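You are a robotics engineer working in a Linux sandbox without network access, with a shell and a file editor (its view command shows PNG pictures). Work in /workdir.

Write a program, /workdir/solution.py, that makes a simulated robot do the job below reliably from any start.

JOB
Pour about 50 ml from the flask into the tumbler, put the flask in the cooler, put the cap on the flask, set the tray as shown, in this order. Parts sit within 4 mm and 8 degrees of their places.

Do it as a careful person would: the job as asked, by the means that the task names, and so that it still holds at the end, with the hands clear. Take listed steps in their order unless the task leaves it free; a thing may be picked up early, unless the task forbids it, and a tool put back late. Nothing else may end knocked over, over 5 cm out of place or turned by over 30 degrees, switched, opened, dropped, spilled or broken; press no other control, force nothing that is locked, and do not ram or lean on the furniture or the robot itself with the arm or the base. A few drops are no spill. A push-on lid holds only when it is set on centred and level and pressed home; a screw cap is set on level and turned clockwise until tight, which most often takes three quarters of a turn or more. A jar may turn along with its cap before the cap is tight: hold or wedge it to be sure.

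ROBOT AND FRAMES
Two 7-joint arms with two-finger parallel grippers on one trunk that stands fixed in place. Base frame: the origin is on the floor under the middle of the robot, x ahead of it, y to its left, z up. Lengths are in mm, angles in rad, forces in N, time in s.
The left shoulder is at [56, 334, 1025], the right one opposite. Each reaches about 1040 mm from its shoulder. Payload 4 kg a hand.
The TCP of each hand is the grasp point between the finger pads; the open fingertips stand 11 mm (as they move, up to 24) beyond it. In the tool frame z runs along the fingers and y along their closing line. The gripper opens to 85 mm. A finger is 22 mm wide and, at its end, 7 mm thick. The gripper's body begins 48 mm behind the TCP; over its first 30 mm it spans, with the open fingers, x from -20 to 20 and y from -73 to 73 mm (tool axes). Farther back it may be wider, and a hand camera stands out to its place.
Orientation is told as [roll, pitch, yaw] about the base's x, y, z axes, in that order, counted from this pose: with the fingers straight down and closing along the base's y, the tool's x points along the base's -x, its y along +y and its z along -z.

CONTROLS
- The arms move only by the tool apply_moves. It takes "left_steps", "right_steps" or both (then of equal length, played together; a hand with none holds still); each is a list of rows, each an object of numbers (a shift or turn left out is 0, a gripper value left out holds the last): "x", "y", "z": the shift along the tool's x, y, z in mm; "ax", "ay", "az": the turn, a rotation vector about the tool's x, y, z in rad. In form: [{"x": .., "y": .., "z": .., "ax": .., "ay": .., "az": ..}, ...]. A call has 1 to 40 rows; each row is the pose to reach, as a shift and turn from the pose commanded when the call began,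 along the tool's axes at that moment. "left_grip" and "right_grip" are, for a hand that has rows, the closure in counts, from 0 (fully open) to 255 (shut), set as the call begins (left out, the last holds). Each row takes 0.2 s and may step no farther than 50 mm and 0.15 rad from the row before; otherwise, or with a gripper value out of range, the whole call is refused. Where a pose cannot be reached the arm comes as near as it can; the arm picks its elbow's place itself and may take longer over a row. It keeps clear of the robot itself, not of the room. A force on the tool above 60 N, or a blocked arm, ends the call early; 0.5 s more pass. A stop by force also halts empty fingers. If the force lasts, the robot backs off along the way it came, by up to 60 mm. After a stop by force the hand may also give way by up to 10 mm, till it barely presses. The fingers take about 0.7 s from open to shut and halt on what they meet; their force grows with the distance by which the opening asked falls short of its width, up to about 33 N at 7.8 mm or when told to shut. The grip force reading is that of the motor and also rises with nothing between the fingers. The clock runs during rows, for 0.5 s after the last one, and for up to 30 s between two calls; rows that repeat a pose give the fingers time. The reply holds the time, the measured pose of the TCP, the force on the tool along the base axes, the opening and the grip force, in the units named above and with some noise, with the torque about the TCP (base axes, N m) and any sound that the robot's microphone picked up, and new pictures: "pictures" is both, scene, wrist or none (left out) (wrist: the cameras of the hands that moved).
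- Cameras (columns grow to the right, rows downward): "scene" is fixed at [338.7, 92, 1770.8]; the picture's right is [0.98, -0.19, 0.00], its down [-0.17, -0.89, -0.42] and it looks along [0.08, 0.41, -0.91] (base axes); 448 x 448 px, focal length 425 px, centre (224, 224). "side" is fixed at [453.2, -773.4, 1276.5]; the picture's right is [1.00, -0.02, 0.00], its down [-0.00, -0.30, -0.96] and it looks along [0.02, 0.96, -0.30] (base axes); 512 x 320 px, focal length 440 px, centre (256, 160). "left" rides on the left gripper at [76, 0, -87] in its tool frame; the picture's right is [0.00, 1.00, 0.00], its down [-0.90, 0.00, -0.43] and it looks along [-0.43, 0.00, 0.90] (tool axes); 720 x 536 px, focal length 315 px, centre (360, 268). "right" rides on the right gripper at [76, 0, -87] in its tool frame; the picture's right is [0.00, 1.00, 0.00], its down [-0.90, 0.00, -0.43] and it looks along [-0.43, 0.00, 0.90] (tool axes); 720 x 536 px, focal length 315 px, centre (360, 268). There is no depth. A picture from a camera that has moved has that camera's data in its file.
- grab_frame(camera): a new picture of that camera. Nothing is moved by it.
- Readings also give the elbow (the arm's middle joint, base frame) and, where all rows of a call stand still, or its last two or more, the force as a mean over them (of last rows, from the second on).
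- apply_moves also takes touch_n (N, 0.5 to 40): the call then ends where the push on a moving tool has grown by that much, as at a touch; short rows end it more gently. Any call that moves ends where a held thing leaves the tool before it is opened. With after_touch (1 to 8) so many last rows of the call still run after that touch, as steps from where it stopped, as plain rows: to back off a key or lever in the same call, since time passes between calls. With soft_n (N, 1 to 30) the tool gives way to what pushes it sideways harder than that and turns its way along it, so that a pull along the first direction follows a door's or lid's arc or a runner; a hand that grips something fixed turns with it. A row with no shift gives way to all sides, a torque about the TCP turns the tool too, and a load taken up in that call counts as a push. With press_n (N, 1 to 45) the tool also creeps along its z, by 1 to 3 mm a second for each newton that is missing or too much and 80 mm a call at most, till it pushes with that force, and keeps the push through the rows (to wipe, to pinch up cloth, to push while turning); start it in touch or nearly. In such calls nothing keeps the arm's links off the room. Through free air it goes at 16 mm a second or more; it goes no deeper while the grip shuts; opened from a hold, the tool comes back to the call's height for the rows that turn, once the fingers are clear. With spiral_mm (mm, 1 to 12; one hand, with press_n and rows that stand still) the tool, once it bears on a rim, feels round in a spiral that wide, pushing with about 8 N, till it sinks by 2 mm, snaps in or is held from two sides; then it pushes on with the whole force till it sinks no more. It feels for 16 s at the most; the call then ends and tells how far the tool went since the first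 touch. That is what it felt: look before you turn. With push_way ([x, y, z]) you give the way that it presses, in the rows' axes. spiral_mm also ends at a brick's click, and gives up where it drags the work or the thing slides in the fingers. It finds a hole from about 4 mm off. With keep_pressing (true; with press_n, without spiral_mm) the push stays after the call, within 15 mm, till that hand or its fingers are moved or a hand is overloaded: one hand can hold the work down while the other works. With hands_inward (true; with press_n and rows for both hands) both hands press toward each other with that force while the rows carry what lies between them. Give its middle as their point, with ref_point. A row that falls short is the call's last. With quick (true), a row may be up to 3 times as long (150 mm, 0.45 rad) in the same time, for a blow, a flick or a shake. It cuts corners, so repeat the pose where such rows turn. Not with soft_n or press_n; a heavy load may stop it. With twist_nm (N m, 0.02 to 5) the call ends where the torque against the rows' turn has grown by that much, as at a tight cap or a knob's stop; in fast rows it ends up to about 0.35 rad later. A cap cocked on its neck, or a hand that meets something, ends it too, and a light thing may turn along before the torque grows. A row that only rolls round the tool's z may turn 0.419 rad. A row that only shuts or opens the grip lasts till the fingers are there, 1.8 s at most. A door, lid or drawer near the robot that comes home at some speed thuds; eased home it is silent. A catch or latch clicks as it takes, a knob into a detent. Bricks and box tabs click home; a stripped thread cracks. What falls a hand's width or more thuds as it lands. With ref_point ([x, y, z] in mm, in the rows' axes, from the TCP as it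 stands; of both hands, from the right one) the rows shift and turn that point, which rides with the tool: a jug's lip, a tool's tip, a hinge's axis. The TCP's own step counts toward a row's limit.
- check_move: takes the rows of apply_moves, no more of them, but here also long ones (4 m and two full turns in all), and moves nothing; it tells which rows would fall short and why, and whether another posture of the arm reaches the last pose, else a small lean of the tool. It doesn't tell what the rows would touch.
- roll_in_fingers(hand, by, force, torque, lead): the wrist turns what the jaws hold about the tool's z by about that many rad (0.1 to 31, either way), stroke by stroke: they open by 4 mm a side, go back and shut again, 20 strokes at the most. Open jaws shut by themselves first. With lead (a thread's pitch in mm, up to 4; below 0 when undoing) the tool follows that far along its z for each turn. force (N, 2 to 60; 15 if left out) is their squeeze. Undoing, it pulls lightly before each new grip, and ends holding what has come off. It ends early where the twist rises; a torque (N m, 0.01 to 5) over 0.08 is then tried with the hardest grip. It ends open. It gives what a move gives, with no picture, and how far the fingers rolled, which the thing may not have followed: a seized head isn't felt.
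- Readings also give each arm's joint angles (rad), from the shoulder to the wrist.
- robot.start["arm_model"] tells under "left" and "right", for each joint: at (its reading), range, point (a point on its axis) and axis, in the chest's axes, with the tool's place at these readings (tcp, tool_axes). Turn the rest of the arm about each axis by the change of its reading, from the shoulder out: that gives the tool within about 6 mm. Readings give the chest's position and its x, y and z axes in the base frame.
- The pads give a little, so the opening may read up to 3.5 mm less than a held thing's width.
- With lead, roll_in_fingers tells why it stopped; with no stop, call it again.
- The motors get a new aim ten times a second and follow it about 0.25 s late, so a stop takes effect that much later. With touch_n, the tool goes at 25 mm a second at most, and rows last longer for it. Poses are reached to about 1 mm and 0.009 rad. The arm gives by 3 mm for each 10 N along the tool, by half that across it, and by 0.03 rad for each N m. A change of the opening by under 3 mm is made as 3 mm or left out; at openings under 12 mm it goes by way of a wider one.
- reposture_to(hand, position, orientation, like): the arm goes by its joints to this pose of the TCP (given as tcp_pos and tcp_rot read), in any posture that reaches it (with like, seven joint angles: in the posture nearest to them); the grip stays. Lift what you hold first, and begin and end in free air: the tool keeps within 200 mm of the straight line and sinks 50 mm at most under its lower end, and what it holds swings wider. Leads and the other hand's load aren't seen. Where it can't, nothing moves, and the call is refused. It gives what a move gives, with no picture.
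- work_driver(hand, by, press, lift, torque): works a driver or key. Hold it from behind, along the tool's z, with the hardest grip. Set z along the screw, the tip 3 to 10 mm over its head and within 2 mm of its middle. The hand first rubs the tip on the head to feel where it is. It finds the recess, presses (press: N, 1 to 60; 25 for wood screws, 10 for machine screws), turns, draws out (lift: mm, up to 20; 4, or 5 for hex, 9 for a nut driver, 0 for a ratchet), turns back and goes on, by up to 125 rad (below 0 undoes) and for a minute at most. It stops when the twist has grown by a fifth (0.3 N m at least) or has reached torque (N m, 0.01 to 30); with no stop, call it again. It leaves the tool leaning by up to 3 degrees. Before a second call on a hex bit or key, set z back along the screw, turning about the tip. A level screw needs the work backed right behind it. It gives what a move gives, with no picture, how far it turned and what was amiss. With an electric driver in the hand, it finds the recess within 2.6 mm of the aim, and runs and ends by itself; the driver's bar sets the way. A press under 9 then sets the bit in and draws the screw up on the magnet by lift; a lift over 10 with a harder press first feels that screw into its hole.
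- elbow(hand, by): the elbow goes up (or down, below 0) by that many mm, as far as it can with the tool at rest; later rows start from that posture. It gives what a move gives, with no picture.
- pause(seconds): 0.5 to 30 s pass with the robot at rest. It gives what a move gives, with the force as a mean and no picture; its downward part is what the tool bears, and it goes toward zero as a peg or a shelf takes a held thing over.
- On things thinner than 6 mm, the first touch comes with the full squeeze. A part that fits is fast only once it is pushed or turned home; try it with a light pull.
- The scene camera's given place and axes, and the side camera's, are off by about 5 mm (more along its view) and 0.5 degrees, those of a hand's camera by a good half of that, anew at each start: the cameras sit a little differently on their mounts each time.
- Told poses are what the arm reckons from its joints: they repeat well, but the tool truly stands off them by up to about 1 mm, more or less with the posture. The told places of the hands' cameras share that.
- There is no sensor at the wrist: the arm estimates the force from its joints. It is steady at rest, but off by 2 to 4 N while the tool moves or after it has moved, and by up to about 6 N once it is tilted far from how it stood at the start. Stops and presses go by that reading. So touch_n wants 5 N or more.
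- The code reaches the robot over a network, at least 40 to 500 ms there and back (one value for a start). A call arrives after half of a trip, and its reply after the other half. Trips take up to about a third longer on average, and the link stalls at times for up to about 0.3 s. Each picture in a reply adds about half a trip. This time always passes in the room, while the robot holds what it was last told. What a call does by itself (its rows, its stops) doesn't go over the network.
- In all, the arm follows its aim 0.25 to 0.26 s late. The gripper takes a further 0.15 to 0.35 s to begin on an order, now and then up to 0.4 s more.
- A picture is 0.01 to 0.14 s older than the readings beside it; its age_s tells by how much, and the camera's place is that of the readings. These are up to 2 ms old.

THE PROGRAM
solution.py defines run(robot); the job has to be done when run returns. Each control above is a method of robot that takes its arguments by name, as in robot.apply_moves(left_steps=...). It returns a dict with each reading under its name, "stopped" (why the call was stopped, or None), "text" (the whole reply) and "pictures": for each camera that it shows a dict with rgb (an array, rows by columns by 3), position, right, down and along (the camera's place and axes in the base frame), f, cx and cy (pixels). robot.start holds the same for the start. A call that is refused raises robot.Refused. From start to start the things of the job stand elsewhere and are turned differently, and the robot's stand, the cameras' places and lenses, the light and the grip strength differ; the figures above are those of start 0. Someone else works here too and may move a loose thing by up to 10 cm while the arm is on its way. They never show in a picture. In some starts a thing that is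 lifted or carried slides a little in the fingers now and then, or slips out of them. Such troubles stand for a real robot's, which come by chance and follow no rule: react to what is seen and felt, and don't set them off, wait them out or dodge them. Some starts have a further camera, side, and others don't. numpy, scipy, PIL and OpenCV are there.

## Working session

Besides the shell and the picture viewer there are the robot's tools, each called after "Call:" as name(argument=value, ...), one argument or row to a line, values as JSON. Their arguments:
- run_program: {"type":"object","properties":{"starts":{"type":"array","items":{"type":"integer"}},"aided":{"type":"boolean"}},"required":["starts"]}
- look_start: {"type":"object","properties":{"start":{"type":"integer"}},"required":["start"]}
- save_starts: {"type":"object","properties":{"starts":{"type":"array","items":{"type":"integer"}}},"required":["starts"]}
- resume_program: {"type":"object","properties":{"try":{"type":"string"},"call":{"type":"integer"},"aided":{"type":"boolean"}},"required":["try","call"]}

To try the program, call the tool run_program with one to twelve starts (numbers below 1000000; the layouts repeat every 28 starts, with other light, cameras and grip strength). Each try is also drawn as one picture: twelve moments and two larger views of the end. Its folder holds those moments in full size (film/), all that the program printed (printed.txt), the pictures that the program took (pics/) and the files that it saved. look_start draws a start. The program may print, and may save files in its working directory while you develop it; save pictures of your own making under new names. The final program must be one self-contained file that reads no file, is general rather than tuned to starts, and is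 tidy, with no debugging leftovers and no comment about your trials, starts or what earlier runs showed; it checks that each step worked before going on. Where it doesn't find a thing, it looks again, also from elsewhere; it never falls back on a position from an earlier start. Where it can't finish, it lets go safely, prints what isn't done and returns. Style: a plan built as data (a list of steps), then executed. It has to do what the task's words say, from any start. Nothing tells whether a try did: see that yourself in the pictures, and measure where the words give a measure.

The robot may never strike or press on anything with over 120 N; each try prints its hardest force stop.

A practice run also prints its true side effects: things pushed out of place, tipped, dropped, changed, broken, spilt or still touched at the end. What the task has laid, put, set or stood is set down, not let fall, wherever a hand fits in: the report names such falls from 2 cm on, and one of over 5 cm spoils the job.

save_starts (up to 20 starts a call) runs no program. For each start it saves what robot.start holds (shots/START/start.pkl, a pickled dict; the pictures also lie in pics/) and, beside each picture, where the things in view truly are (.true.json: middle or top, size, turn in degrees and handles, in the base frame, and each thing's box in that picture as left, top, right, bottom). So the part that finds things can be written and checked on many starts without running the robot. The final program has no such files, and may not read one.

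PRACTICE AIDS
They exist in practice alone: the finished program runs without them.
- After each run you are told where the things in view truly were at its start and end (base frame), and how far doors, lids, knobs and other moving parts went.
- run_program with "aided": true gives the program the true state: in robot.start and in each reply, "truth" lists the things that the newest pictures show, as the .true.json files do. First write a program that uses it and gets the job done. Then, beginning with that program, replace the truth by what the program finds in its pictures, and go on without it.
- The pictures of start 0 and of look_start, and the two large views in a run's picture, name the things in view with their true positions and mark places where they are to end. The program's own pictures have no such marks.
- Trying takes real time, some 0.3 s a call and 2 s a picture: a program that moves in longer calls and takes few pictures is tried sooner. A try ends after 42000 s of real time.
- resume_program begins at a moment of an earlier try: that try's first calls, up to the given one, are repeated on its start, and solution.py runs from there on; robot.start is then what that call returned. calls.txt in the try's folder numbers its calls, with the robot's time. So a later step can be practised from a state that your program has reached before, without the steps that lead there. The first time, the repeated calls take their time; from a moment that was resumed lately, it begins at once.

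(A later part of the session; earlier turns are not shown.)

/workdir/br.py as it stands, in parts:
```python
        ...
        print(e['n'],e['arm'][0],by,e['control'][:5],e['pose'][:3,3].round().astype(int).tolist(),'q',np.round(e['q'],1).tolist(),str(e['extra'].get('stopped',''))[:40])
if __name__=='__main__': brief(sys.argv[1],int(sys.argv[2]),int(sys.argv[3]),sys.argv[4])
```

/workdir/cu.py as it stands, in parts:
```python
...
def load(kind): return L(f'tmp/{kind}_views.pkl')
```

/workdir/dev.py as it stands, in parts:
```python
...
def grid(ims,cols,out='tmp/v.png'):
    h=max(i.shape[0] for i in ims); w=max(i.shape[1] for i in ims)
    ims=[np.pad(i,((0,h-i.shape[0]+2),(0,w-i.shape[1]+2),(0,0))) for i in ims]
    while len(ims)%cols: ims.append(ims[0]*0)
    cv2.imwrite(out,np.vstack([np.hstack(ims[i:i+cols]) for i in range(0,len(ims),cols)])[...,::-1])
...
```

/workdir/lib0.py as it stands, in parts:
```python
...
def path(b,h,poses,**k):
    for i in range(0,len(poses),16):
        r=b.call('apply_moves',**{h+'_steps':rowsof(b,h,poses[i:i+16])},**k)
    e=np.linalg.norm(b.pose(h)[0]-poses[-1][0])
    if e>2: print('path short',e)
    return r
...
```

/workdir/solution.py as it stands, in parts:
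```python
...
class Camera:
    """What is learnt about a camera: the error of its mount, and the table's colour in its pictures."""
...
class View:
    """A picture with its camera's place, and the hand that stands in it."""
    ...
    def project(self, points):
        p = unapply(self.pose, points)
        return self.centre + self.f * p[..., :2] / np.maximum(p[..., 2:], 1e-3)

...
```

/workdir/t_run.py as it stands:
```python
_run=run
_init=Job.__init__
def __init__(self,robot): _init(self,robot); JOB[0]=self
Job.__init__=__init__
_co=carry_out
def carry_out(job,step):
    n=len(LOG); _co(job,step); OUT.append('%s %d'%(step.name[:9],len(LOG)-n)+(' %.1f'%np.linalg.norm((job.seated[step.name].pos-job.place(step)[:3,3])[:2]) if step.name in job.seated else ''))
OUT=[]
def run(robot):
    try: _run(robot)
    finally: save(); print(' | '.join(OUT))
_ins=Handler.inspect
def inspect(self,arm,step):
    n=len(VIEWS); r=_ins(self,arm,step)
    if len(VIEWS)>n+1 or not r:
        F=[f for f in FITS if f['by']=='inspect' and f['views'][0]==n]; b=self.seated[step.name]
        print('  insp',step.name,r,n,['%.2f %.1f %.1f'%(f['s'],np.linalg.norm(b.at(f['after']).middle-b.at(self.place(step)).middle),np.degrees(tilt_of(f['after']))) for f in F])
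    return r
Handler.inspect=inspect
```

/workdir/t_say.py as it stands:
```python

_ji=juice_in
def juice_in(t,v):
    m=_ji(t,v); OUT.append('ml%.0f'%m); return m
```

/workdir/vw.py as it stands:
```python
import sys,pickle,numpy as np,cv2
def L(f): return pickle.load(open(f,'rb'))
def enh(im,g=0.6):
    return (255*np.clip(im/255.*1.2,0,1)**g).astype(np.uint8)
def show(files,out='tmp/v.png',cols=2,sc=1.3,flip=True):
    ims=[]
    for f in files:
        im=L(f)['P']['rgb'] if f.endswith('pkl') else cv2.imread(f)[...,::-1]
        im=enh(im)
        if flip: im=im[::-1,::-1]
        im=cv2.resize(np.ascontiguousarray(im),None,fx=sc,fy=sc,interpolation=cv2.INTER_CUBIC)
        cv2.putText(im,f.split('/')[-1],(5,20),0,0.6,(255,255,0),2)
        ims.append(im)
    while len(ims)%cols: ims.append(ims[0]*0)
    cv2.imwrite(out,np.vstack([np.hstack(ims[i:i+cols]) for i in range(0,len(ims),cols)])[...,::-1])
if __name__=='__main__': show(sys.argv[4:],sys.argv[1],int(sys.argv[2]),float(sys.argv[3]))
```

Call:
run_program(
  starts=[224,225,226,227,228,229,230,231,232,233,234,235],
)

```text
start 224: the program ran to its end; ended at 681 s after 342 calls; force stops 0; side effects: none; picture: runs/023_start224/film.png
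truly, at the start (base frame, mm): flask middle [547.0, 230.0, 809.0], turned 73.0 degrees; tumbler middle [662.0, 232.0, 774.0], turned -140.0 degrees; cooler top [548.0, 475.0, 748.0], turned 133.0 degrees; bamboo drinks tray middle [483.0, 486.0, 760.0], turned -47.0 degrees; wooden saucer middle [249.0, 579.0, 748.0], turned 128.0 degrees; wooden saucer middle [309.0, 650.0, 748.0], turned 89.0 degrees; blue tea cup middle [444.0, 840.0, 774.0], turned 106.0 degrees; drink stirrer middle [214.0, 678.0, 799.0], turned -45.0 degrees; drink stirrer middle [248.0, 711.0, 799.0], turned -45.0 degrees; smoked plum pot middle [615.0, 304.0, 758.0], turned 141.0 degrees; toothpick pot middle [739.0, 219.0, 769.0], turned 117.0 degrees; wooden pot lid middle [814.0, 419.0, 755.0], turned -99.0 degrees; carrying handle middle [203.0, 723.0, 833.0], turned -45.0 degrees; leaflet middle [628.0, 635.0, 873.0], turned -45.0 degrees; cap middle [477.0, 299.0, 748.0], turned -175.0 degrees; scrubbing brush middle [696.0, -39.0, 779.0], turned -45.0 degrees
truly, at the end (base frame, mm): flask middle [550.0, 477.0, 817.0], turned 133.0 degrees; tumbler middle [386.0, 531.0, 794.0], turned -97.0 degrees; cooler top [548.0, 476.0, 748.0], turned 133.0 degrees; bamboo drinks tray middle [483.0, 487.0, 760.0], turned -47.0 degrees; wooden saucer middle [387.0, 531.0, 756.0], turned 66.0 degrees; wooden saucer middle [448.0, 586.0, 756.0], turned 12.0 degrees; blue tea cup middle [446.0, 586.0, 794.0], turned 15.0 degrees; drink stirrer middle [441.0, 498.0, 802.0], turned 28.0 degrees; drink stirrer middle [477.0, 532.0, 802.0], turned 29.0 degrees; smoked plum pot middle [522.0, 386.0, 766.0], turned 154.0 degrees; toothpick pot middle [597.0, 434.0, 777.0], turned -125.0 degrees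; wooden pot lid middle [522.0, 386.0, 793.0], turned -86.0 degrees; carrying handle middle [483.0, 487.0, 836.0], turned -47.0 degrees; cap middle [550.0, 477.0, 881.0], turned -176.0 degrees; leaflet middle [628.0, 635.0, 873.0], turned -45.0 degrees
The tumbler holds about 51 ml.

start 225: the program ran to its end; ended at 596 s after 328 calls; force stops 0; side effects: none; picture: runs/023_start225/film.png
truly, at the start (base frame, mm): flask middle [387.0, -817.0, 809.0], turned 178.0 degrees; tumbler middle [247.0, -573.0, 774.0], turned -6.0 degrees; cooler top [447.0, -539.0, 748.0], turned 43.0 degrees; bamboo drinks tray middle [458.0, -474.0, 760.0], turned -137.0 degrees; wooden saucer middle [731.0, -149.0, 748.0], turned 45.0 degrees; wooden saucer middle [649.0, -374.0, 748.0], turned 130.0 degrees; blue tea cup middle [827.0, -399.0, 774.0], turned -101.0 degrees; drink stirrer middle [640.0, -223.0, 799.0], turned -133.0 degrees; drink stirrer middle [675.0, -255.0, 799.0], turned -133.0 degrees; smoked plum pot middle [346.0, -649.0, 758.0], turned -71.0 degrees; toothpick pot middle [237.0, -737.0, 769.0], turned 54.0 degrees; wooden pot lid middle [293.0, -841.0, 755.0], turned 55.0 degrees; carrying handle middle [684.0, -210.0, 833.0], turned -133.0 degrees; cap middle [144.0, -642.0, 748.0], turned 65.0 degrees
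truly, at the end (base frame, mm): flask middle [450.0, -538.0, 817.0], turned -137.0 degrees; tumbler middle [502.0, -376.0, 794.0], turned 37.0 degrees; cooler top [448.0, -539.0, 748.0], turned 43.0 degrees; bamboo drinks tray middle [458.0, -474.0, 760.0], turned -137.0 degrees; wooden saucer middle [502.0, -376.0, 756.0], turned 28.0 degrees; wooden saucer middle [559.0, -437.0, 756.0], turned 128.0 degrees; blue tea cup middle [559.0, -437.0, 794.0], turned -43.0 degrees; drink stirrer middle [470.0, -431.0, 802.0], turned 118.0 degrees; drink stirrer middle [501.0, -466.0, 802.0], turned -152.0 degrees; smoked plum pot middle [359.0, -513.0, 766.0], turned -13.0 degrees; toothpick pot middle [408.0, -587.0, 777.0], turned -174.0 degrees; wooden pot lid middle [359.0, -513.0, 793.0], turned 67.0 degrees; carrying handle middle [458.0, -474.0, 836.0], turned -137.0 degrees; cap middle [450.0, -538.0, 881.0], turned 110.0 degrees; leaflet middle [629.0, -624.0, 873.0], turned -137.0 degrees
The tumbler holds about 49 ml.

start 226: the program ran to its end; ended at 645 s after 359 calls; force stops 0; side effects: none; picture: runs/023_start226/film.png
truly, at the start (base frame, mm): flask middle [644.0, 246.0, 809.0], turned 130.0 degrees; tumbler middle [757.0, 267.0, 774.0], turned -36.0 degrees; cooler top [486.0, 465.0, 748.0], turned 131.0 degrees; bamboo drinks tray middle [421.0, 479.0, 760.0], turned -49.0 degrees; wooden saucer middle [209.0, 592.0, 748.0], turned 175.0 degrees; wooden saucer middle [291.0, 653.0, 748.0], turned -75.0 degrees; blue tea cup middle [359.0, 712.0, 774.0], turned -43.0 degrees; drink stirrer middle [247.0, 795.0, 799.0], turned -61.0 degrees; drink stirrer middle [289.0, 818.0, 799.0], turned -61.0 degrees; smoked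 plum pot middle [557.0, 329.0, 758.0], turned -55.0 degrees; toothpick pot middle [626.0, 406.0, 769.0], turned -54.0 degrees; wooden pot lid middle [726.0, 406.0, 755.0], turned 19.0 degrees; carrying handle middle [248.0, 841.0, 833.0], turned -61.0 degrees; leaflet middle [601.0, 668.0, 873.0], turned -45.0 degrees; cap middle [547.0, 225.0, 748.0], turned 18.0 degrees
truly, at the end (base frame, mm): flask middle [487.0, 466.0, 817.0], turned 131.0 degrees; tumbler middle [326.0, 525.0, 794.0], turned 35.0 degrees; cooler top [486.0, 465.0, 748.0], turned 131.0 degrees; bamboo drinks tray middle [422.0, 479.0, 760.0], turned -49.0 degrees; wooden saucer middle [327.0, 526.0, 756.0], turned -160.0 degrees; wooden saucer middle [389.0, 580.0, 756.0], turned -139.0 degrees; blue tea cup middle [389.0, 580.0, 794.0], turned -48.0 degrees; drink stirrer middle [415.0, 522.0, 802.0], turned -95.0 degrees; drink stirrer middle [380.0, 491.0, 802.0], turned -64.0 degrees; smoked plum pot middle [457.0, 377.0, 766.0], turned -120.0 degrees; toothpick pot middle [533.0, 423.0, 777.0], turned 47.0 degrees; wooden pot lid middle [457.0, 377.0, 793.0], turned 75.0 degrees; carrying handle middle [422.0, 479.0, 836.0], turned -49.0 degrees; cap middle [487.0, 466.0, 881.0], turned 46.0 degrees; leaflet middle [601.0, 668.0, 873.0], turned -45.0 degrees
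The tumbler holds about 51 ml.

start 227: the program ran to its end; ended at 652 s after 368 calls; force stops 0; side effects: none; picture: runs/023_start227/film.png
truly, at the start (base frame, mm): flask middle [617.0, -476.0, 809.0], turned -7.0 degrees; tumbler middle [582.0, -298.0, 774.0], turned -170.0 degrees; cooler top [694.0, -131.0, 748.0], turned 99.0 degrees; bamboo drinks tray middle [647.0, -86.0, 760.0], turned -81.0 degrees; wooden saucer middle [588.0, 129.0, 748.0], turned -98.0 degrees; wooden saucer middle [674.0, 129.0, 748.0], turned 91.0 degrees; blue tea cup middle [876.0, 193.0, 774.0], turned 66.0 degrees; drink stirrer middle [642.0, 208.0, 799.0], turned -88.0 degrees; drink stirrer middle [690.0, 210.0, 799.0], turned -88.0 degrees; smoked plum pot middle [642.0, -385.0, 758.0], turned 129.0 degrees; toothpick pot middle [699.0, -286.0, 769.0], turned 66.0 degrees; wooden pot lid middle [821.0, -423.0, 755.0], turned 101.0 degrees; carrying handle middle [665.0, 249.0, 833.0], turned -88.0 degrees; folded blue t-shirt middle [485.0, 486.0, 770.0], turned -89.0 degrees; folded white t-shirt middle [491.0, 492.0, 750.0], turned -91.0 degrees; pink t-shirt middle [495.0, 757.0, 770.0], its own corners (two of the hem, then the upper outer ends) [[441.0, 741.0, 741.0], [453.0, 803.0, 741.0], [477.0, 853.0, 741.0], [539.0, 740.0, 741.0]], the middle of its top edge [483.0, 808.0, 773.0], 21% lying open
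truly, at the end (base frame, mm): flask middle [695.0, -131.0, 817.0], turned 10.0 degrees; tumbler middle [590.0, 4.0, 794.0], turned -135.0 degrees; cooler top [695.0, -131.0, 748.0], turned 99.0 degrees; bamboo drinks tray middle [647.0, -86.0, 760.0], turned -81.0 degrees; wooden saucer middle [592.0, 4.0, 756.0], turned -119.0 degrees; wooden saucer middle [673.0, 17.0, 756.0], turned 25.0 degrees; blue tea cup middle [673.0, 18.0, 794.0], turned 108.0 degrees; drink stirrer middle [665.0, -46.0, 802.0], turned 173.0 degrees; drink stirrer middle [618.0, -53.0, 802.0], turned 174.0 degrees; smoked plum pot middle [623.0, -191.0, 766.0], turned -162.0 degrees; toothpick pot middle [712.0, -192.0, 777.0], turned 147.0 degrees; wooden pot lid middle [623.0, -191.0, 794.0], turned 80.0 degrees; carrying handle middle [647.0, -86.0, 836.0], turned -81.0 degrees; scrubbing brush middle [465.0, -620.0, 779.0], turned -90.0 degrees; folded blue t-shirt middle [485.0, 486.0, 770.0], turned -89.0 degrees; handle divider middle [610.0, -595.0, 809.0], turned -90.0 degrees
The tumbler holds about 51 ml.

start 228: the program ran to its end; ended at 696 s after 326 calls; force stops 0; side effects: none; picture: runs/023_start228/film.png
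truly, at the start (base frame, mm): flask middle [574.0, -392.0, 809.0], turned 175.0 degrees; tumbler middle [562.0, -265.0, 774.0], turned 22.0 degrees; cooler top [713.0, -99.0, 748.0], turned 100.0 degrees; bamboo drinks tray middle [665.0, -54.0, 760.0], turned -80.0 degrees; wooden saucer middle [588.0, 168.0, 748.0], turned 85.0 degrees; wooden saucer middle [731.0, 156.0, 748.0], turned -106.0 degrees; blue tea cup middle [823.0, 258.0, 774.0], turned 129.0 degrees; drink stirrer middle [603.0, 262.0, 799.0], turned -81.0 degrees; drink stirrer middle [650.0, 269.0, 799.0], turned -81.0 degrees; smoked plum pot middle [684.0, -323.0, 758.0], turned -123.0 degrees; toothpick pot middle [705.0, -437.0, 769.0], turned 134.0 degrees; wooden pot lid middle [856.0, -370.0, 755.0], turned 69.0 degrees; carrying handle middle [620.0, 305.0, 833.0], turned -81.0 degrees
truly, at the end (base frame, mm): flask middle [712.0, -98.0, 817.0], turned -170.0 degrees; tumbler middle [562.0, -265.0, 774.0], turned 22.0 degrees; cooler top [713.0, -99.0, 748.0], turned 100.0 degrees; bamboo drinks tray middle [665.0, -54.0, 760.0], turned -80.0 degrees; wooden saucer middle [600.0, 100.0, 758.0], turned 74.0 degrees; wooden saucer middle [688.0, 50.0, 756.0], turned -96.0 degrees; blue tea cup middle [823.0, 258.0, 774.0], turned 129.0 degrees; drink stirrer middle [603.0, 262.0, 799.0], turned -81.0 degrees; drink stirrer middle [650.0, 269.0, 799.0], turned -81.0 degrees; smoked plum pot middle [684.0, -323.0, 758.0], turned -123.0 degrees; toothpick pot middle [705.0, -437.0, 769.0], turned 134.0 degrees; wooden pot lid middle [856.0, -370.0, 755.0], turned 69.0 degrees; carrying handle middle [620.0, 305.0, 833.0], turned -81.0 degrees; scrubbing brush middle [465.0, -570.0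, 779.0], turned -90.0 degrees; folded blue t-shirt middle [485.0, 536.0, 770.0], turned -89.0 degrees; handle divider middle [610.0, -545.0, 809.0], turned -90.0 degrees
The tumbler holds about 48 ml.
near saucer: the hand did not arrive (stopped in row 11 (left hand): the held thing left the tool; the commanded pose is now the measured one); trying again
near saucer: no hand can get at the saucer; trying again
near saucer: no hand can get at the saucer; trying again
near saucer: no hand can get at the saucer; trying again
near saucer: no hand can get at the saucer; trying again
Stopped: no hand can get at the saucer. Not done: near saucer, cup on the far saucer, tumbler on the near saucer, plum pot, lid on the pot, toothpick pot, far stirrer, near stirrer, handle.

start 229: the program ran to its end; ended at 644 s after 363 calls; force stops 0; side effects: none; picture: runs/023_start229/film.png
truly, at the start (base frame, mm): flask middle [455.0, -455.0, 809.0], turned 178.0 degrees; tumbler middle [506.0, -358.0, 774.0], turned 174.0 degrees; cooler top [610.0, -147.0, 748.0], turned 90.0 degrees; bamboo drinks tray middle [570.0, -95.0, 760.0], turned -90.0 degrees; wooden saucer middle [415.0, 32.0, 748.0], turned -75.0 degrees; wooden saucer middle [534.0, 112.0, 748.0], turned 112.0 degrees; blue tea cup middle [623.0, 110.0, 774.0], turned 163.0 degrees; drink stirrer middle [558.0, 233.0, 799.0], turned -85.0 degrees; drink stirrer middle [606.0, 238.0, 799.0], turned -85.0 degrees; smoked plum pot middle [591.0, -367.0, 758.0], turned 175.0 degrees; toothpick pot middle [445.0, -62.0, 769.0], turned -11.0 degrees; wooden pot lid middle [595.0, -470.0, 755.0], turned 29.0 degrees; carrying handle middle [579.0, 275.0, 833.0], turned -85.0 degrees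; drilled block middle [580.0, 257.0, 756.0], turned 5.0 degrees; cap middle [432.0, -238.0, 748.0], turned 160.0 degrees; handle divider middle [510.0, -595.0, 809.0], turned -90.0 degrees
truly, at the end (base frame, mm): flask middle [611.0, -148.0, 817.0], turned -91.0 degrees; tumbler middle [529.0, 3.0, 794.0], turned -156.0 degrees; cooler top [610.0, -147.0, 748.0], turned 90.0 degrees; bamboo drinks tray middle [570.0, -95.0, 760.0], turned -90.0 degrees; wooden saucer middle [612.0, 4.0, 756.0], turned -75.0 degrees; wooden saucer middle [529.0, 2.0, 756.0], turned 112.0 degrees; blue tea cup middle [611.0, 3.0, 794.0], turned 149.0 degrees; drink stirrer middle [594.0, -58.0, 802.0], turned -30.0 degrees; drink stirrer middle [545.0, -58.0, 802.0], turned -30.0 degrees; smoked plum pot middle [531.0, -194.0, 766.0], turned -126.0 degrees; toothpick pot middle [619.0, -210.0, 777.0], turned 97.0 degrees; wooden pot lid middle [531.0, -194.0, 794.0], turned 45.0 degrees; carrying handle middle [570.0, -95.0, 836.0], turned -90.0 degrees; handle divider middle [510.0, -595.0, 809.0], turned -90.0 degrees; folded blue t-shirt middle [385.0, 486.0, 770.0], turned -89.0 degrees; scrubbing brush middle [365.0, -620.0, 779.0], turned -90.0 degrees
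The tumbler holds about 49 ml.

start 230: the program ran to its end; ended at 854 s after 418 calls; force stops 0; side effects: none; picture: runs/023_start230/film.png
truly, at the start (base frame, mm): flask middle [556.0, -338.0, 809.0], turned -29.0 degrees; tumbler middle [628.0, -246.0, 774.0], turned -86.0 degrees; cooler top [710.0, -97.0, 748.0], turned 90.0 degrees; bamboo drinks tray middle [670.0, -45.0, 760.0], turned -90.0 degrees; wooden saucer middle [784.0, 342.0, 748.0], turned 72.0 degrees; wooden saucer middle [622.0, 163.0, 748.0], turned 46.0 degrees; blue tea cup middle [877.0, 244.0, 774.0], turned 139.0 degrees; drink stirrer middle [609.0, 261.0, 799.0], turned -89.0 degrees; drink stirrer middle [657.0, 262.0, 799.0], turned -89.0 degrees; smoked plum pot middle [713.0, -255.0, 758.0], turned 93.0 degrees; toothpick pot middle [626.0, -388.0, 769.0], turned -37.0 degrees; wooden pot lid middle [820.0, -383.0, 755.0], turned 74.0 degrees; carrying handle middle [632.0, 302.0, 833.0], turned -89.0 degrees
truly, at the end (base frame, mm): flask middle [711.0, -97.0, 817.0], turned 2.0 degrees; tumbler middle [629.0, 53.0, 794.0], turned -71.0 degrees; cooler top [710.0, -97.0, 748.0], turned 90.0 degrees; bamboo drinks tray middle [670.0, -45.0, 760.0], turned -90.0 degrees; wooden saucer middle [629.0, 53.0, 756.0], turned 28.0 degrees; wooden saucer middle [711.0, 52.0, 756.0], turned 16.0 degrees; blue tea cup middle [711.0, 53.0, 794.0], turned 109.0 degrees; drink stirrer middle [646.0, -8.0, 802.0], turned 180.0 degrees; drink stirrer middle [694.0, -7.0, 802.0], turned 180.0 degrees; smoked plum pot middle [630.0, -145.0, 766.0], turned 153.0 degrees; toothpick pot middle [718.0, -160.0, 777.0], turned -7.0 degrees; wooden pot lid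 middle [630.0, -145.0, 793.0], turned 119.0 degrees; carrying handle middle [670.0, -45.0, 836.0], turned -89.0 degrees; scrubbing brush middle [465.0, -570.0, 779.0], turned -90.0 degrees; folded blue t-shirt middle [485.0, 536.0, 770.0], turned -89.0 degrees; handle divider middle [610.0, -545.0, 809.0], turned -90.0 degrees
The tumbler holds about 50 ml.
handle: the handle does not sit in its place; trying again

start 231: the program ran to its end; ended at 719 s after 357 calls; force stops 0; side effects: none; picture: runs/023_start231/film.png
truly, at the start (base frame, mm): flask middle [723.0, -352.0, 809.0], turned 142.0 degrees; tumbler middle [602.0, -445.0, 774.0], turned -164.0 degrees; cooler top [701.0, -87.0, 748.0], turned 90.0 degrees; bamboo drinks tray middle [661.0, -35.0, 760.0], turned -90.0 degrees; wooden saucer middle [559.0, 175.0, 748.0], turned -96.0 degrees; wooden saucer middle [672.0, 179.0, 748.0], turned -95.0 degrees; blue tea cup middle [803.0, 257.0, 774.0], turned -143.0 degrees; drink stirrer middle [621.0, 299.0, 799.0], turned -95.0 degrees; drink stirrer middle [669.0, 294.0, 799.0], turned -95.0 degrees; smoked plum pot middle [721.0, -443.0, 758.0], turned -80.0 degrees; toothpick pot middle [643.0, -346.0, 769.0], turned -101.0 degrees; wooden pot lid middle [685.0, -236.0, 755.0], turned -131.0 degrees; carrying handle middle [649.0, 336.0, 833.0], turned -95.0 degrees; drilled block middle [647.0, 318.0, 756.0], turned -5.0 degrees
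truly, at the end (base frame, mm): flask middle [701.0, -86.0, 817.0], turned -180.0 degrees; tumbler middle [619.0, 63.0, 794.0], turned -120.0 degrees; cooler top [702.0, -87.0, 748.0], turned 90.0 degrees; bamboo drinks tray middle [661.0, -35.0, 760.0], turned -90.0 degrees; wooden saucer middle [621.0, 63.0, 756.0], turned -126.0 degrees; wooden saucer middle [703.0, 64.0, 756.0], turned -125.0 degrees; blue tea cup middle [702.0, 64.0, 794.0], turned -173.0 degrees; drink stirrer middle [636.0, 2.0, 802.0], turned 180.0 degrees; drink stirrer middle [685.0, 2.0, 802.0], turned -180.0 degrees; smoked plum pot middle [622.0, -134.0, 766.0], turned -5.0 degrees; toothpick pot middle [709.0, -150.0, 777.0], turned -40.0 degrees; wooden pot lid middle [622.0, -134.0, 793.0], turned -146.0 degrees; carrying handle middle [661.0, -35.0, 836.0], turned -89.0 degrees; scrubbing brush middle [465.0, -570.0, 779.0], turned -90.0 degrees; folded blue t-shirt middle [485.0, 536.0, 770.0], turned -89.0 degrees; handle divider middle [610.0, -545.0, 809.0], turned -90.0 degrees
The tumbler holds about 48 ml.

start 232: the program ran to its end; ended at 711 s after 402 calls; force stops 0; side effects: none; picture: runs/023_start232/film.png
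truly, at the start (base frame, mm): flask middle [118.0, -656.0, 809.0], turned -163.0 degrees; tumbler middle [378.0, -381.0, 774.0], turned 37.0 degrees; cooler top [470.0, -549.0, 748.0], turned 45.0 degrees; bamboo drinks tray middle [479.0, -484.0, 760.0], turned -135.0 degrees; wooden saucer middle [572.0, -290.0, 748.0], turned -147.0 degrees; wooden saucer middle [734.0, -146.0, 748.0], turned -156.0 degrees; blue tea cup middle [661.0, -358.0, 774.0], turned -20.0 degrees; drink stirrer middle [671.0, -255.0, 799.0], turned -135.0 degrees; drink stirrer middle [704.0, -290.0, 799.0], turned -135.0 degrees; smoked plum pot middle [307.0, -638.0, 758.0], turned -123.0 degrees; toothpick pot middle [253.0, -536.0, 769.0], turned -65.0 degrees; wooden pot lid middle [211.0, -745.0, 755.0], turned 149.0 degrees; carrying handle middle [716.0, -244.0, 833.0], turned -135.0 degrees; folded blue t-shirt middle [757.0, 71.0, 770.0], turned -134.0 degrees; folded white t-shirt middle [766.0, 71.0, 750.0], turned -136.0 degrees; drilled block middle [703.0, -257.0, 756.0], turned -45.0 degrees
truly, at the end (base frame, mm): flask middle [471.0, -548.0, 817.0], turned 45.0 degrees; tumbler middle [519.0, -387.0, 794.0], turned 52.0 degrees; cooler top [470.0, -549.0, 748.0], turned 45.0 degrees; bamboo drinks tray middle [479.0, -484.0, 760.0], turned -135.0 degrees; wooden saucer middle [579.0, -445.0, 756.0], turned -147.0 degrees; wooden saucer middle [520.0, -387.0, 756.0], turned 100.0 degrees; blue tea cup middle [578.0, -444.0, 794.0], turned -36.0 degrees; drink stirrer middle [488.0, -441.0, 802.0], turned -151.0 degrees; drink stirrer middle [522.0, -475.0, 802.0], turned 119.0 degrees; smoked plum pot middle [381.0, -526.0, 766.0], turned -64.0 degrees; toothpick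 pot middle [431.0, -599.0, 777.0], turned -91.0 degrees; wooden pot lid middle [381.0, -526.0, 794.0], turned 179.0 degrees; carrying handle middle [479.0, -484.0, 836.0], turned -135.0 degrees; cap middle [471.0, -548.0, 881.0], turned -17.0 degrees; leaflet middle [644.0, -631.0, 873.0], turned -134.0 degrees
juice into the tumbler: there is no clear way for the hand; trying again
The tumbler holds about 47 ml.
handle: the handle is not in the fingers; trying again

start 233: the program ran to its end; ended at 607 s after 348 calls; force stops 0; side effects: none; picture: runs/023_start233/film.png
truly, at the start (base frame, mm): flask middle [360.0, -728.0, 809.0], turned 124.0 degrees; tumbler middle [290.0, -552.0, 774.0], turned -135.0 degrees; cooler top [512.0, -491.0, 748.0], turned 43.0 degrees; bamboo drinks tray middle [523.0, -427.0, 760.0], turned -137.0 degrees; wooden saucer middle [599.0, -214.0, 748.0], turned 96.0 degrees; wooden saucer middle [704.0, -318.0, 748.0], turned -110.0 degrees; blue tea cup middle [851.0, -178.0, 774.0], turned -46.0 degrees; drink stirrer middle [718.0, -219.0, 799.0], turned -137.0 degrees; drink stirrer middle [751.0, -254.0, 799.0], turned -137.0 degrees; smoked plum pot middle [375.0, -582.0, 758.0], turned 162.0 degrees; toothpick pot middle [376.0, -361.0, 769.0], turned 50.0 degrees; wooden pot lid middle [218.0, -671.0, 755.0], turned 83.0 degrees; carrying handle middle [764.0, -209.0, 833.0], turned -137.0 degrees; cap middle [345.0, -413.0, 748.0], turned -32.0 degrees
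truly, at the end (base frame, mm): flask middle [515.0, -493.0, 817.0], turned 133.0 degrees; tumbler middle [567.0, -331.0, 794.0], turned -91.0 degrees; cooler top [513.0, -492.0, 748.0], turned 43.0 degrees; bamboo drinks tray middle [523.0, -427.0, 760.0], turned -137.0 degrees; wooden saucer middle [567.0, -331.0, 756.0], turned 79.0 degrees; wooden saucer middle [623.0, -389.0, 756.0], turned -112.0 degrees; blue tea cup middle [623.0, -389.0, 794.0], turned -17.0 degrees; drink stirrer middle [566.0, -419.0, 802.0], turned 133.0 degrees; drink stirrer middle [531.0, -384.0, 802.0], turned 133.0 degrees; smoked plum pot middle [423.0, -467.0, 766.0], turned -155.0 degrees; toothpick pot middle [472.0, -540.0, 777.0], turned 63.0 degrees; wooden pot lid middle [423.0, -467.0, 794.0], turned 97.0 degrees; carrying handle middle [523.0, -427.0, 836.0], turned -137.0 degrees; cap middle [515.0, -493.0, 881.0], turned 27.0 degrees; leaflet middle [706.0, -550.0, 873.0], turned -134.0 degrees
The tumbler holds about 50 ml.

start 234: the program ran to its end; ended at 714 s after 358 calls; force stops 0; side effects: none; picture: runs/023_start234/film.png
truly, at the start (base frame, mm): flask middle [527.0, -320.0, 809.0], turned -179.0 degrees; tumbler middle [533.0, -241.0, 774.0], turned -3.0 degrees; cooler top [660.0, -97.0, 748.0], turned 90.0 degrees; bamboo drinks tray middle [620.0, -45.0, 760.0], turned -90.0 degrees; wooden saucer middle [477.0, 100.0, 748.0], turned -19.0 degrees; wooden saucer middle [579.0, 157.0, 748.0], turned -63.0 degrees; blue tea cup middle [789.0, 287.0, 774.0], turned 130.0 degrees; drink stirrer middle [576.0, 270.0, 799.0], turned -90.0 degrees; drink stirrer middle [624.0, 271.0, 799.0], turned -90.0 degrees; smoked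 plum pot middle [613.0, -265.0, 758.0], turned 71.0 degrees; toothpick pot middle [557.0, -398.0, 769.0], turned -166.0 degrees; wooden pot lid middle [782.0, -380.0, 755.0], turned 98.0 degrees; carrying handle middle [600.0, 310.0, 833.0], turned -90.0 degrees
truly, at the end (base frame, mm): flask middle [660.0, -97.0, 817.0], turned -90.0 degrees; tumbler middle [579.0, 54.0, 794.0], turned 26.0 degrees; cooler top [660.0, -97.0, 748.0], turned 90.0 degrees; bamboo drinks tray middle [620.0, -45.0, 760.0], turned -90.0 degrees; wooden saucer middle [662.0, 53.0, 756.0], turned -94.0 degrees; wooden saucer middle [580.0, 54.0, 756.0], turned -79.0 degrees; blue tea cup middle [662.0, 54.0, 794.0], turned 100.0 degrees; drink stirrer middle [596.0, -8.0, 802.0], turned -30.0 degrees; drink stirrer middle [644.0, -7.0, 802.0], turned 180.0 degrees; smoked plum pot middle [580.0, -144.0, 766.0], turned 129.0 degrees; toothpick pot middle [668.0, -160.0, 777.0], turned -16.0 degrees; wooden pot lid middle [580.0, -145.0, 794.0], turned 114.0 degrees; carrying handle middle [620.0, -45.0, 836.0], turned -90.0 degrees; handle divider middle [560.0, -545.0, 809.0], turned -90.0 degrees; scrubbing brush middle [415.0, -570.0, 779.0], turned -90.0 degrees; folded blue t-shirt middle [435.0, 536.0, 770.0], turned -89.0 degrees
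The tumbler holds about 48 ml.

start 235: the program ran to its end; ended at 625 s after 339 calls; force stops 0; side effects: none; picture: runs/023_start235/film.png
truly, at the start (base frame, mm): flask middle [332.0, -684.0, 809.0], turned 128.0 degrees; tumbler middle [270.0, -546.0, 774.0], turned -157.0 degrees; cooler top [476.0, -545.0, 748.0], turned 46.0 degrees; bamboo drinks tray middle [484.0, -480.0, 760.0], turned -134.0 degrees; wooden saucer middle [596.0, -305.0, 748.0], turned -11.0 degrees; wooden saucer middle [662.0, -376.0, 748.0], turned -64.0 degrees; blue tea cup middle [768.0, -334.0, 774.0], turned 169.0 degrees; drink stirrer middle [635.0, -203.0, 799.0], turned -145.0 degrees; drink stirrer middle [662.0, -242.0, 799.0], turned -145.0 degrees; smoked plum pot middle [166.0, -571.0, 758.0], turned 111.0 degrees; toothpick pot middle [279.0, -716.0, 769.0], turned 134.0 degrees; wooden pot lid middle [273.0, -804.0, 755.0], turned 133.0 degrees; carrying handle middle [681.0, -200.0, 833.0], turned -145.0 degrees; leaflet middle [652.0, -618.0, 873.0], turned -136.0 degrees; cap middle [210.0, -666.0, 748.0], turned -129.0 degrees
truly, at the end (base frame, mm): flask middle [477.0, -546.0, 817.0], turned -44.0 degrees; tumbler middle [523.0, -382.0, 794.0], turned -112.0 degrees; cooler top [476.0, -545.0, 748.0], turned 46.0 degrees; bamboo drinks tray middle [484.0, -480.0, 760.0], turned -134.0 degrees; wooden saucer middle [523.0, -382.0, 756.0], turned -10.0 degrees; wooden saucer middle [583.0, -439.0, 756.0], turned -63.0 degrees; blue tea cup middle [582.0, -438.0, 794.0], turned 156.0 degrees; drink stirrer middle [493.0, -436.0, 802.0], turned -134.0 degrees; drink stirrer middle [527.0, -471.0, 802.0], turned -150.0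 degrees; smoked plum pot middle [387.0, -524.0, 766.0], turned 97.0 degrees; toothpick pot middle [438.0, -596.0, 777.0], turned 150.0 degrees; wooden pot lid middle [387.0, -524.0, 794.0], turned 149.0 degrees; carrying handle middle [484.0, -480.0, 836.0], turned -134.0 degrees; cap middle [477.0, -546.0, 881.0], turned -96.0 degrees; leaflet middle [652.0, -618.0, 873.0], turned -136.0 degrees
The tumbler holds about 49 ml.
```

View /workdir/runs/023_start228/film.png

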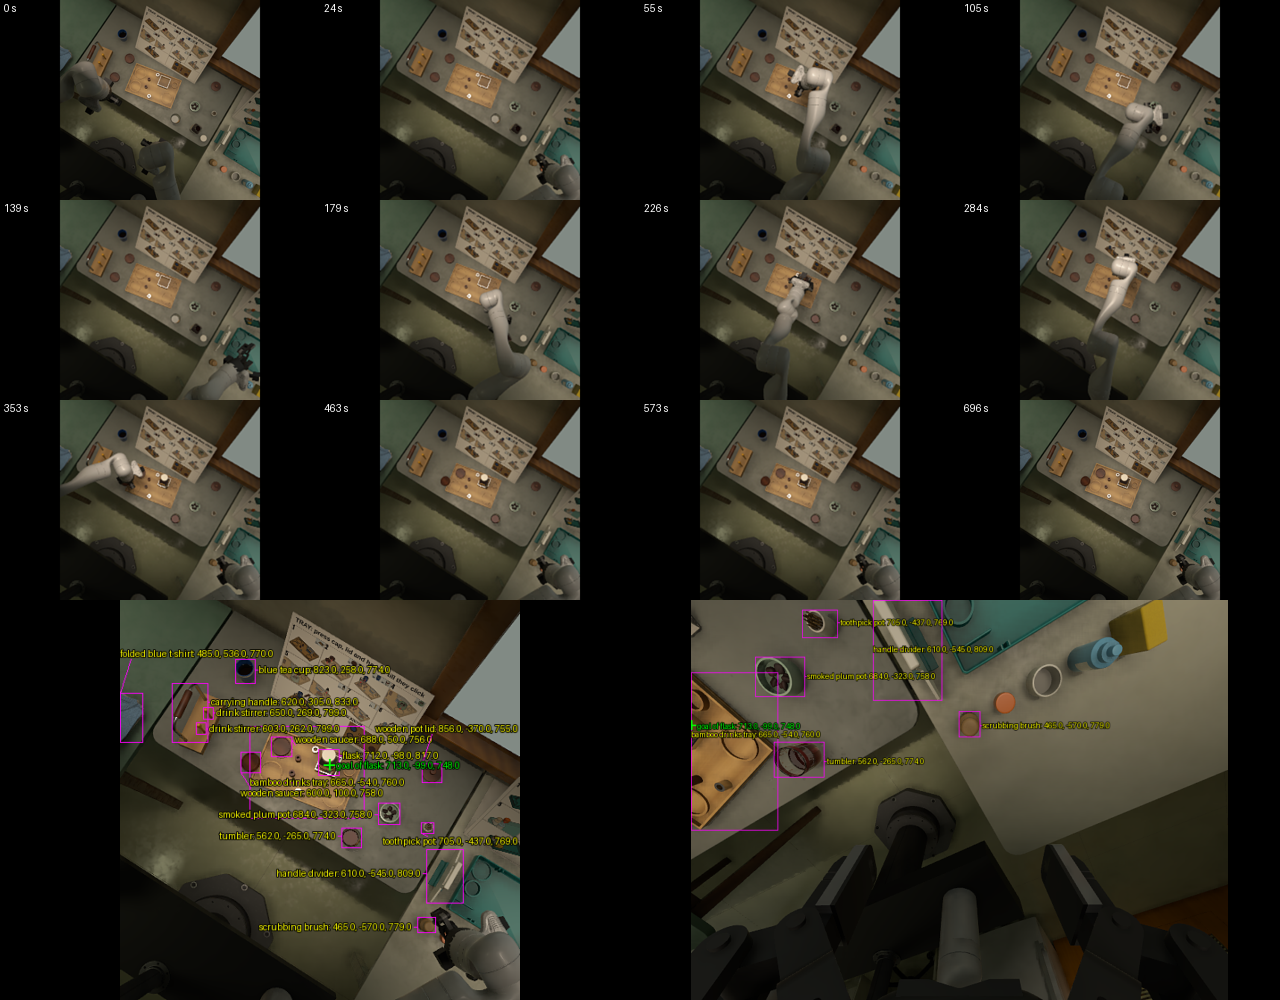

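```bash
cd /workdir; cp solution.py final_023.py; ls runs/023_start228 runs/023_start228/pics | head -20; grep -n "left the tool" runs/023_start228/calls.txt | cut -c1-300; sed -n '150,175p' runs/023_start228/calls.txt | cut -c1-220
```

```text
runs/023_start228:
calls.txt
film
film.png
pics
printed.txt
solution.py

runs/023_start228/pics:
000_left.json
000_left.png
000_right.json
000_right.png
000_scene.json
000_scene.png
000_side.json
000_side.png
008_scene.json
008_scene.png
012_left.json
150 330.1 s apply_moves
151 330.4 s grab_frame
152 332.1 s apply_moves
153 333.7 s apply_moves
154 334.0 s grab_frame
155 338.6 s check_move
156 340.5 s apply_moves
157 340.8 s grab_frame
158 342.1 s apply_moves
159 344.3 s apply_moves
160 344.5 s grab_frame
161 346.6 s apply_moves
162 348.4 s apply_moves
163 348.7 s grab_frame
164 349.7 s check_move
165 352.8 s apply_moves
166 354.0 s apply_moves
167 355.9 s apply_moves
168 356.3 s check_move
169 359.1 s apply_moves
170 359.4 s grab_frame
171 359.9 s check_move
172 362.9 s apply_moves
173 363.2 s grab_frame
174 363.6 s check_move
175 367.4 s apply_moves
```

```bash
cd /workdir; cat src/*.py t_dbg.py t_run.py t_say.py > solution.py; ls runs/023_start228/pics | grep png | tail -32 | tr '\n' ' '; python - <<'E'
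from dev import *
import json
F=sorted(glob.glob('runs/023_start228/pics/*.png')); F=[f for f in F if 168<int(os.path.basename(f)[:3])<215]
ims=[]
for f in F[:8]:
    j=json.load(open(f[:-4]+'.json')); im=cv2.imread(f)[...,::-1].copy()
    if f==F[0]: print(j.keys())
    v=View(dict(rgb=im,**{k:j[k] for k in ('position','right','down','along','f','cx','cy')}),Camera())
    x,y=v.project(np.array([600,100,758.])).astype(int); c=np.pad(im,((90,90),(90,90),(0,0)))[y:y+180,x:x+180]
    ims.append(cv2.resize(np.clip(c*1.5,0,255).astype(np.uint8),None,fx=1.7,fy=1.7,interpolation=cv2.INTER_CUBIC))
grid(ims,4)
E
```

```text
256_left.png 260_left.png 264_right.png 267_right.png 270_right.png 274_right.png 277_right.png 282_left.png 285_left.png 290_right.png 293_right.png 296_right.png 299_right.png 302_right.png 308_left.png 311_left.png 315_right.png 318_right.png 322_right.png 325_right.png 328_right.png 333_left.png 336_left.png 340_right.png 344_right.png 347_right.png 350_right.png 353_right.png 358_left.png 361_left.png 366_right.png 369_right.png dict_keys(['position', 'right', 'down', 'along', 'f', 'cx', 'cy', 'age_s'])
```

Call:
run_program(
  starts=[228],
  aided=true,
)

```text
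start 228: the program ran to its end; ended at 702 s after 363 calls; force stops 0; side effects: none; picture: runs/024_start228/film.png
truly, at the start (base frame, mm): flask middle [574.0, -392.0, 809.0], turned 175.0 degrees; tumbler middle [562.0, -265.0, 774.0], turned 22.0 degrees; cooler top [713.0, -99.0, 748.0], turned 100.0 degrees; bamboo drinks tray middle [665.0, -54.0, 760.0], turned -80.0 degrees; wooden saucer middle [588.0, 168.0, 748.0], turned 85.0 degrees; wooden saucer middle [731.0, 156.0, 748.0], turned -106.0 degrees; blue tea cup middle [823.0, 258.0, 774.0], turned 129.0 degrees; drink stirrer middle [603.0, 262.0, 799.0], turned -81.0 degrees; drink stirrer middle [650.0, 269.0, 799.0], turned -81.0 degrees; smoked plum pot middle [684.0, -323.0, 758.0], turned -123.0 degrees; toothpick pot middle [705.0, -437.0, 769.0], turned 134.0 degrees; wooden pot lid middle [856.0, -370.0, 755.0], turned 69.0 degrees; carrying handle middle [620.0, 305.0, 833.0], turned -81.0 degrees
truly, at the end (base frame, mm): flask middle [713.0, -98.0, 817.0], turned -169.0 degrees; tumbler middle [606.0, 35.0, 794.0], turned 64.0 degrees; cooler top [713.0, -99.0, 748.0], turned 100.0 degrees; bamboo drinks tray middle [665.0, -54.0, 760.0], turned -80.0 degrees; wooden saucer middle [608.0, 35.0, 756.0], turned 64.0 degrees; wooden saucer middle [688.0, 49.0, 756.0], turned -96.0 degrees; blue tea cup middle [687.0, 49.0, 794.0], turned 125.0 degrees; drink stirrer middle [680.0, -12.0, 802.0], turned 175.0 degrees; drink stirrer middle [635.0, -23.0, 802.0], turned -35.0 degrees; smoked plum pot middle [643.0, -160.0, 766.0], turned -52.0 degrees; toothpick pot middle [732.0, -159.0, 777.0], turned -155.0 degrees; wooden pot lid middle [643.0, -160.0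, 794.0], turned 50.0 degrees; carrying handle middle [665.0, -54.0, 836.0], turned -80.0 degrees; scrubbing brush middle [465.0, -570.0, 779.0], turned -90.0 degrees; folded blue t-shirt middle [485.0, 536.0, 770.0], turned -89.0 degrees; handle divider middle [610.0, -545.0, 809.0], turned -90.0 degrees
The tumbler holds about 51 ml.
finding t 47 | ml0 | ml44 | ml51 | juice int 40 | flask in  13 0.8 | cap on th 28 0.0 | far sauce 24 0.7 | near sauc 21 0.2 | cup on th 21 0.2 | tumbler o 25 0.9 | plum pot 21 0.4 | lid on th 27 0.0 | toothpick 21 0.4 | far stirr 24 0.5 | near stir 21 1.1 | handle 27 0.0
```

View /workdir/tmp/v.png

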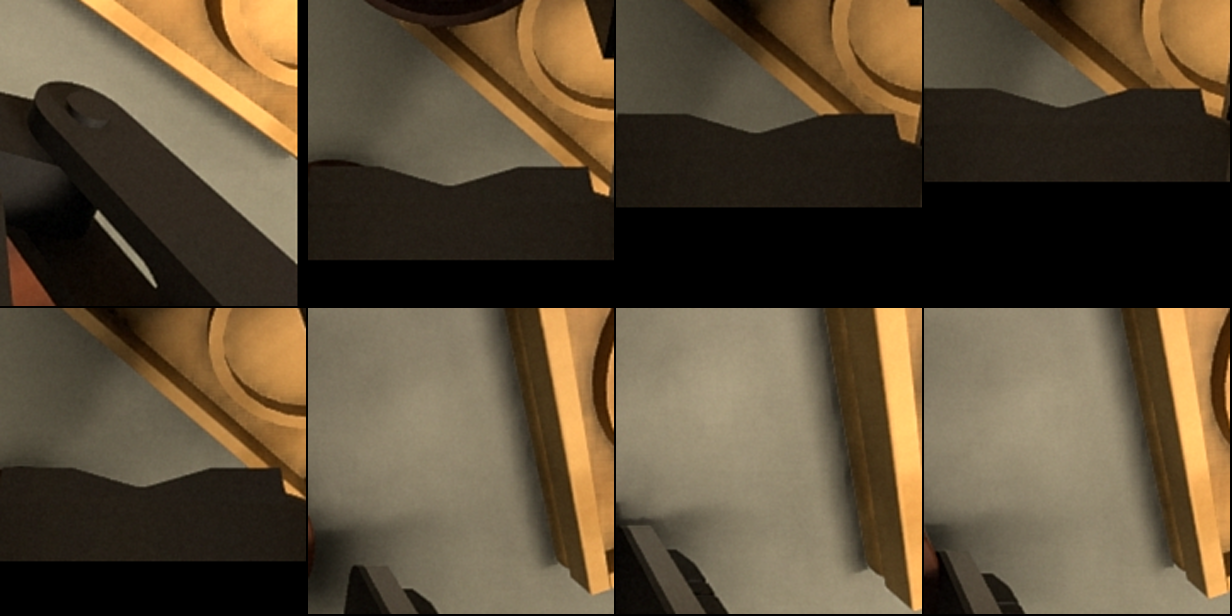

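```bash
cd /workdir; ls t_*.py; grep -l "resume" *.py; sed -n '176,215p' runs/023_start228/calls.txt | tr '\n' ';'
```

```text
t_dbg.py
t_drop.py
t_move.py
t_perch.py
t_prec.py
t_run.py
t_say.py
t_survey.py
176 367.7 s grab_frame;177 370.7 s reposture_to;178 373.4 s reposture_to;179 377.0 s reposture_to;180 382.4 s reposture_to;181 387.2 s reposture_to;182 390.5 s reposture_to;183 390.9 s check_move;184 395.3 s apply_moves;185 395.6 s grab_frame;186 402.7 s check_move;187 405.9 s apply_moves;188 406.1 s grab_frame;189 406.7 s check_move;190 409.8 s apply_moves;191 410.1 s grab_frame;192 413.2 s elbow;193 413.5 s check_move;194 417.6 s apply_moves;195 417.8 s grab_frame;196 418.4 s check_move;197 423.0 s apply_moves;198 423.4 s grab_frame;199 434.0 s check_move;200 436.1 s apply_moves;201 439.8 s reposture_to;202 444.8 s reposture_to;203 452.6 s reposture_to;204 459.6 s reposture_to;205 462.9 s reposture_to;206 463.3 s check_move;207 467.0 s apply_moves;208 467.3 s grab_frame;209 468.0 s check_move;210 471.0 s apply_moves;211 471.3 s grab_frame;212 471.8 s check_move;213 474.2 s apply_moves;214 474.4 s grab_frame;215 477.8 s reposture_to;
```

```bash
cd /workdir; cat > crop.py <<'E'
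from dev import *
import json,sys
def crops(run,lo,hi,P,n=8,r=90):
    F=sorted(glob.glob(f'runs/{run}/pics/*.png')); F=[f for f in F if lo<int(os.path.basename(f)[:3])<hi]
    ims=[]
    for f in F[:n]:
        j=json.load(open(f[:-4]+'.json')); im=cv2.imread(f)[...,::-1].copy()
        v=View(dict(rgb=im,**{k:j[k] for k in ('position','right','down','along','f','cx','cy')}),Camera())
        x,y=np.clip(v.project(np.array(P,float)).astype(int),0,(720,536)); c=np.pad(im,((r,r),(r,r),(0,0)))[y:y+2*r,x:x+2*r]
        c=cv2.resize(np.clip(c*1.5,0,255).astype(np.uint8),(306,306),interpolation=cv2.INTER_CUBIC); cv2.putText(c,os.path.basename(f)[:-4],(3,15),0,.5,(255,255,0),1); ims.append(c)
    grid(ims,4)
if __name__=='__main__': a=sys.argv; crops(a[1],int(a[2]),int(a[3]),a[4:7],*map(int,a[7:]))
E
python crop.py 023_start228 214 262 600 100 758 12; grep -c grab_frame runs/023_start228/calls.txt; ls runs/023_start228/pics | grep -c png
```

```text
84
88
```

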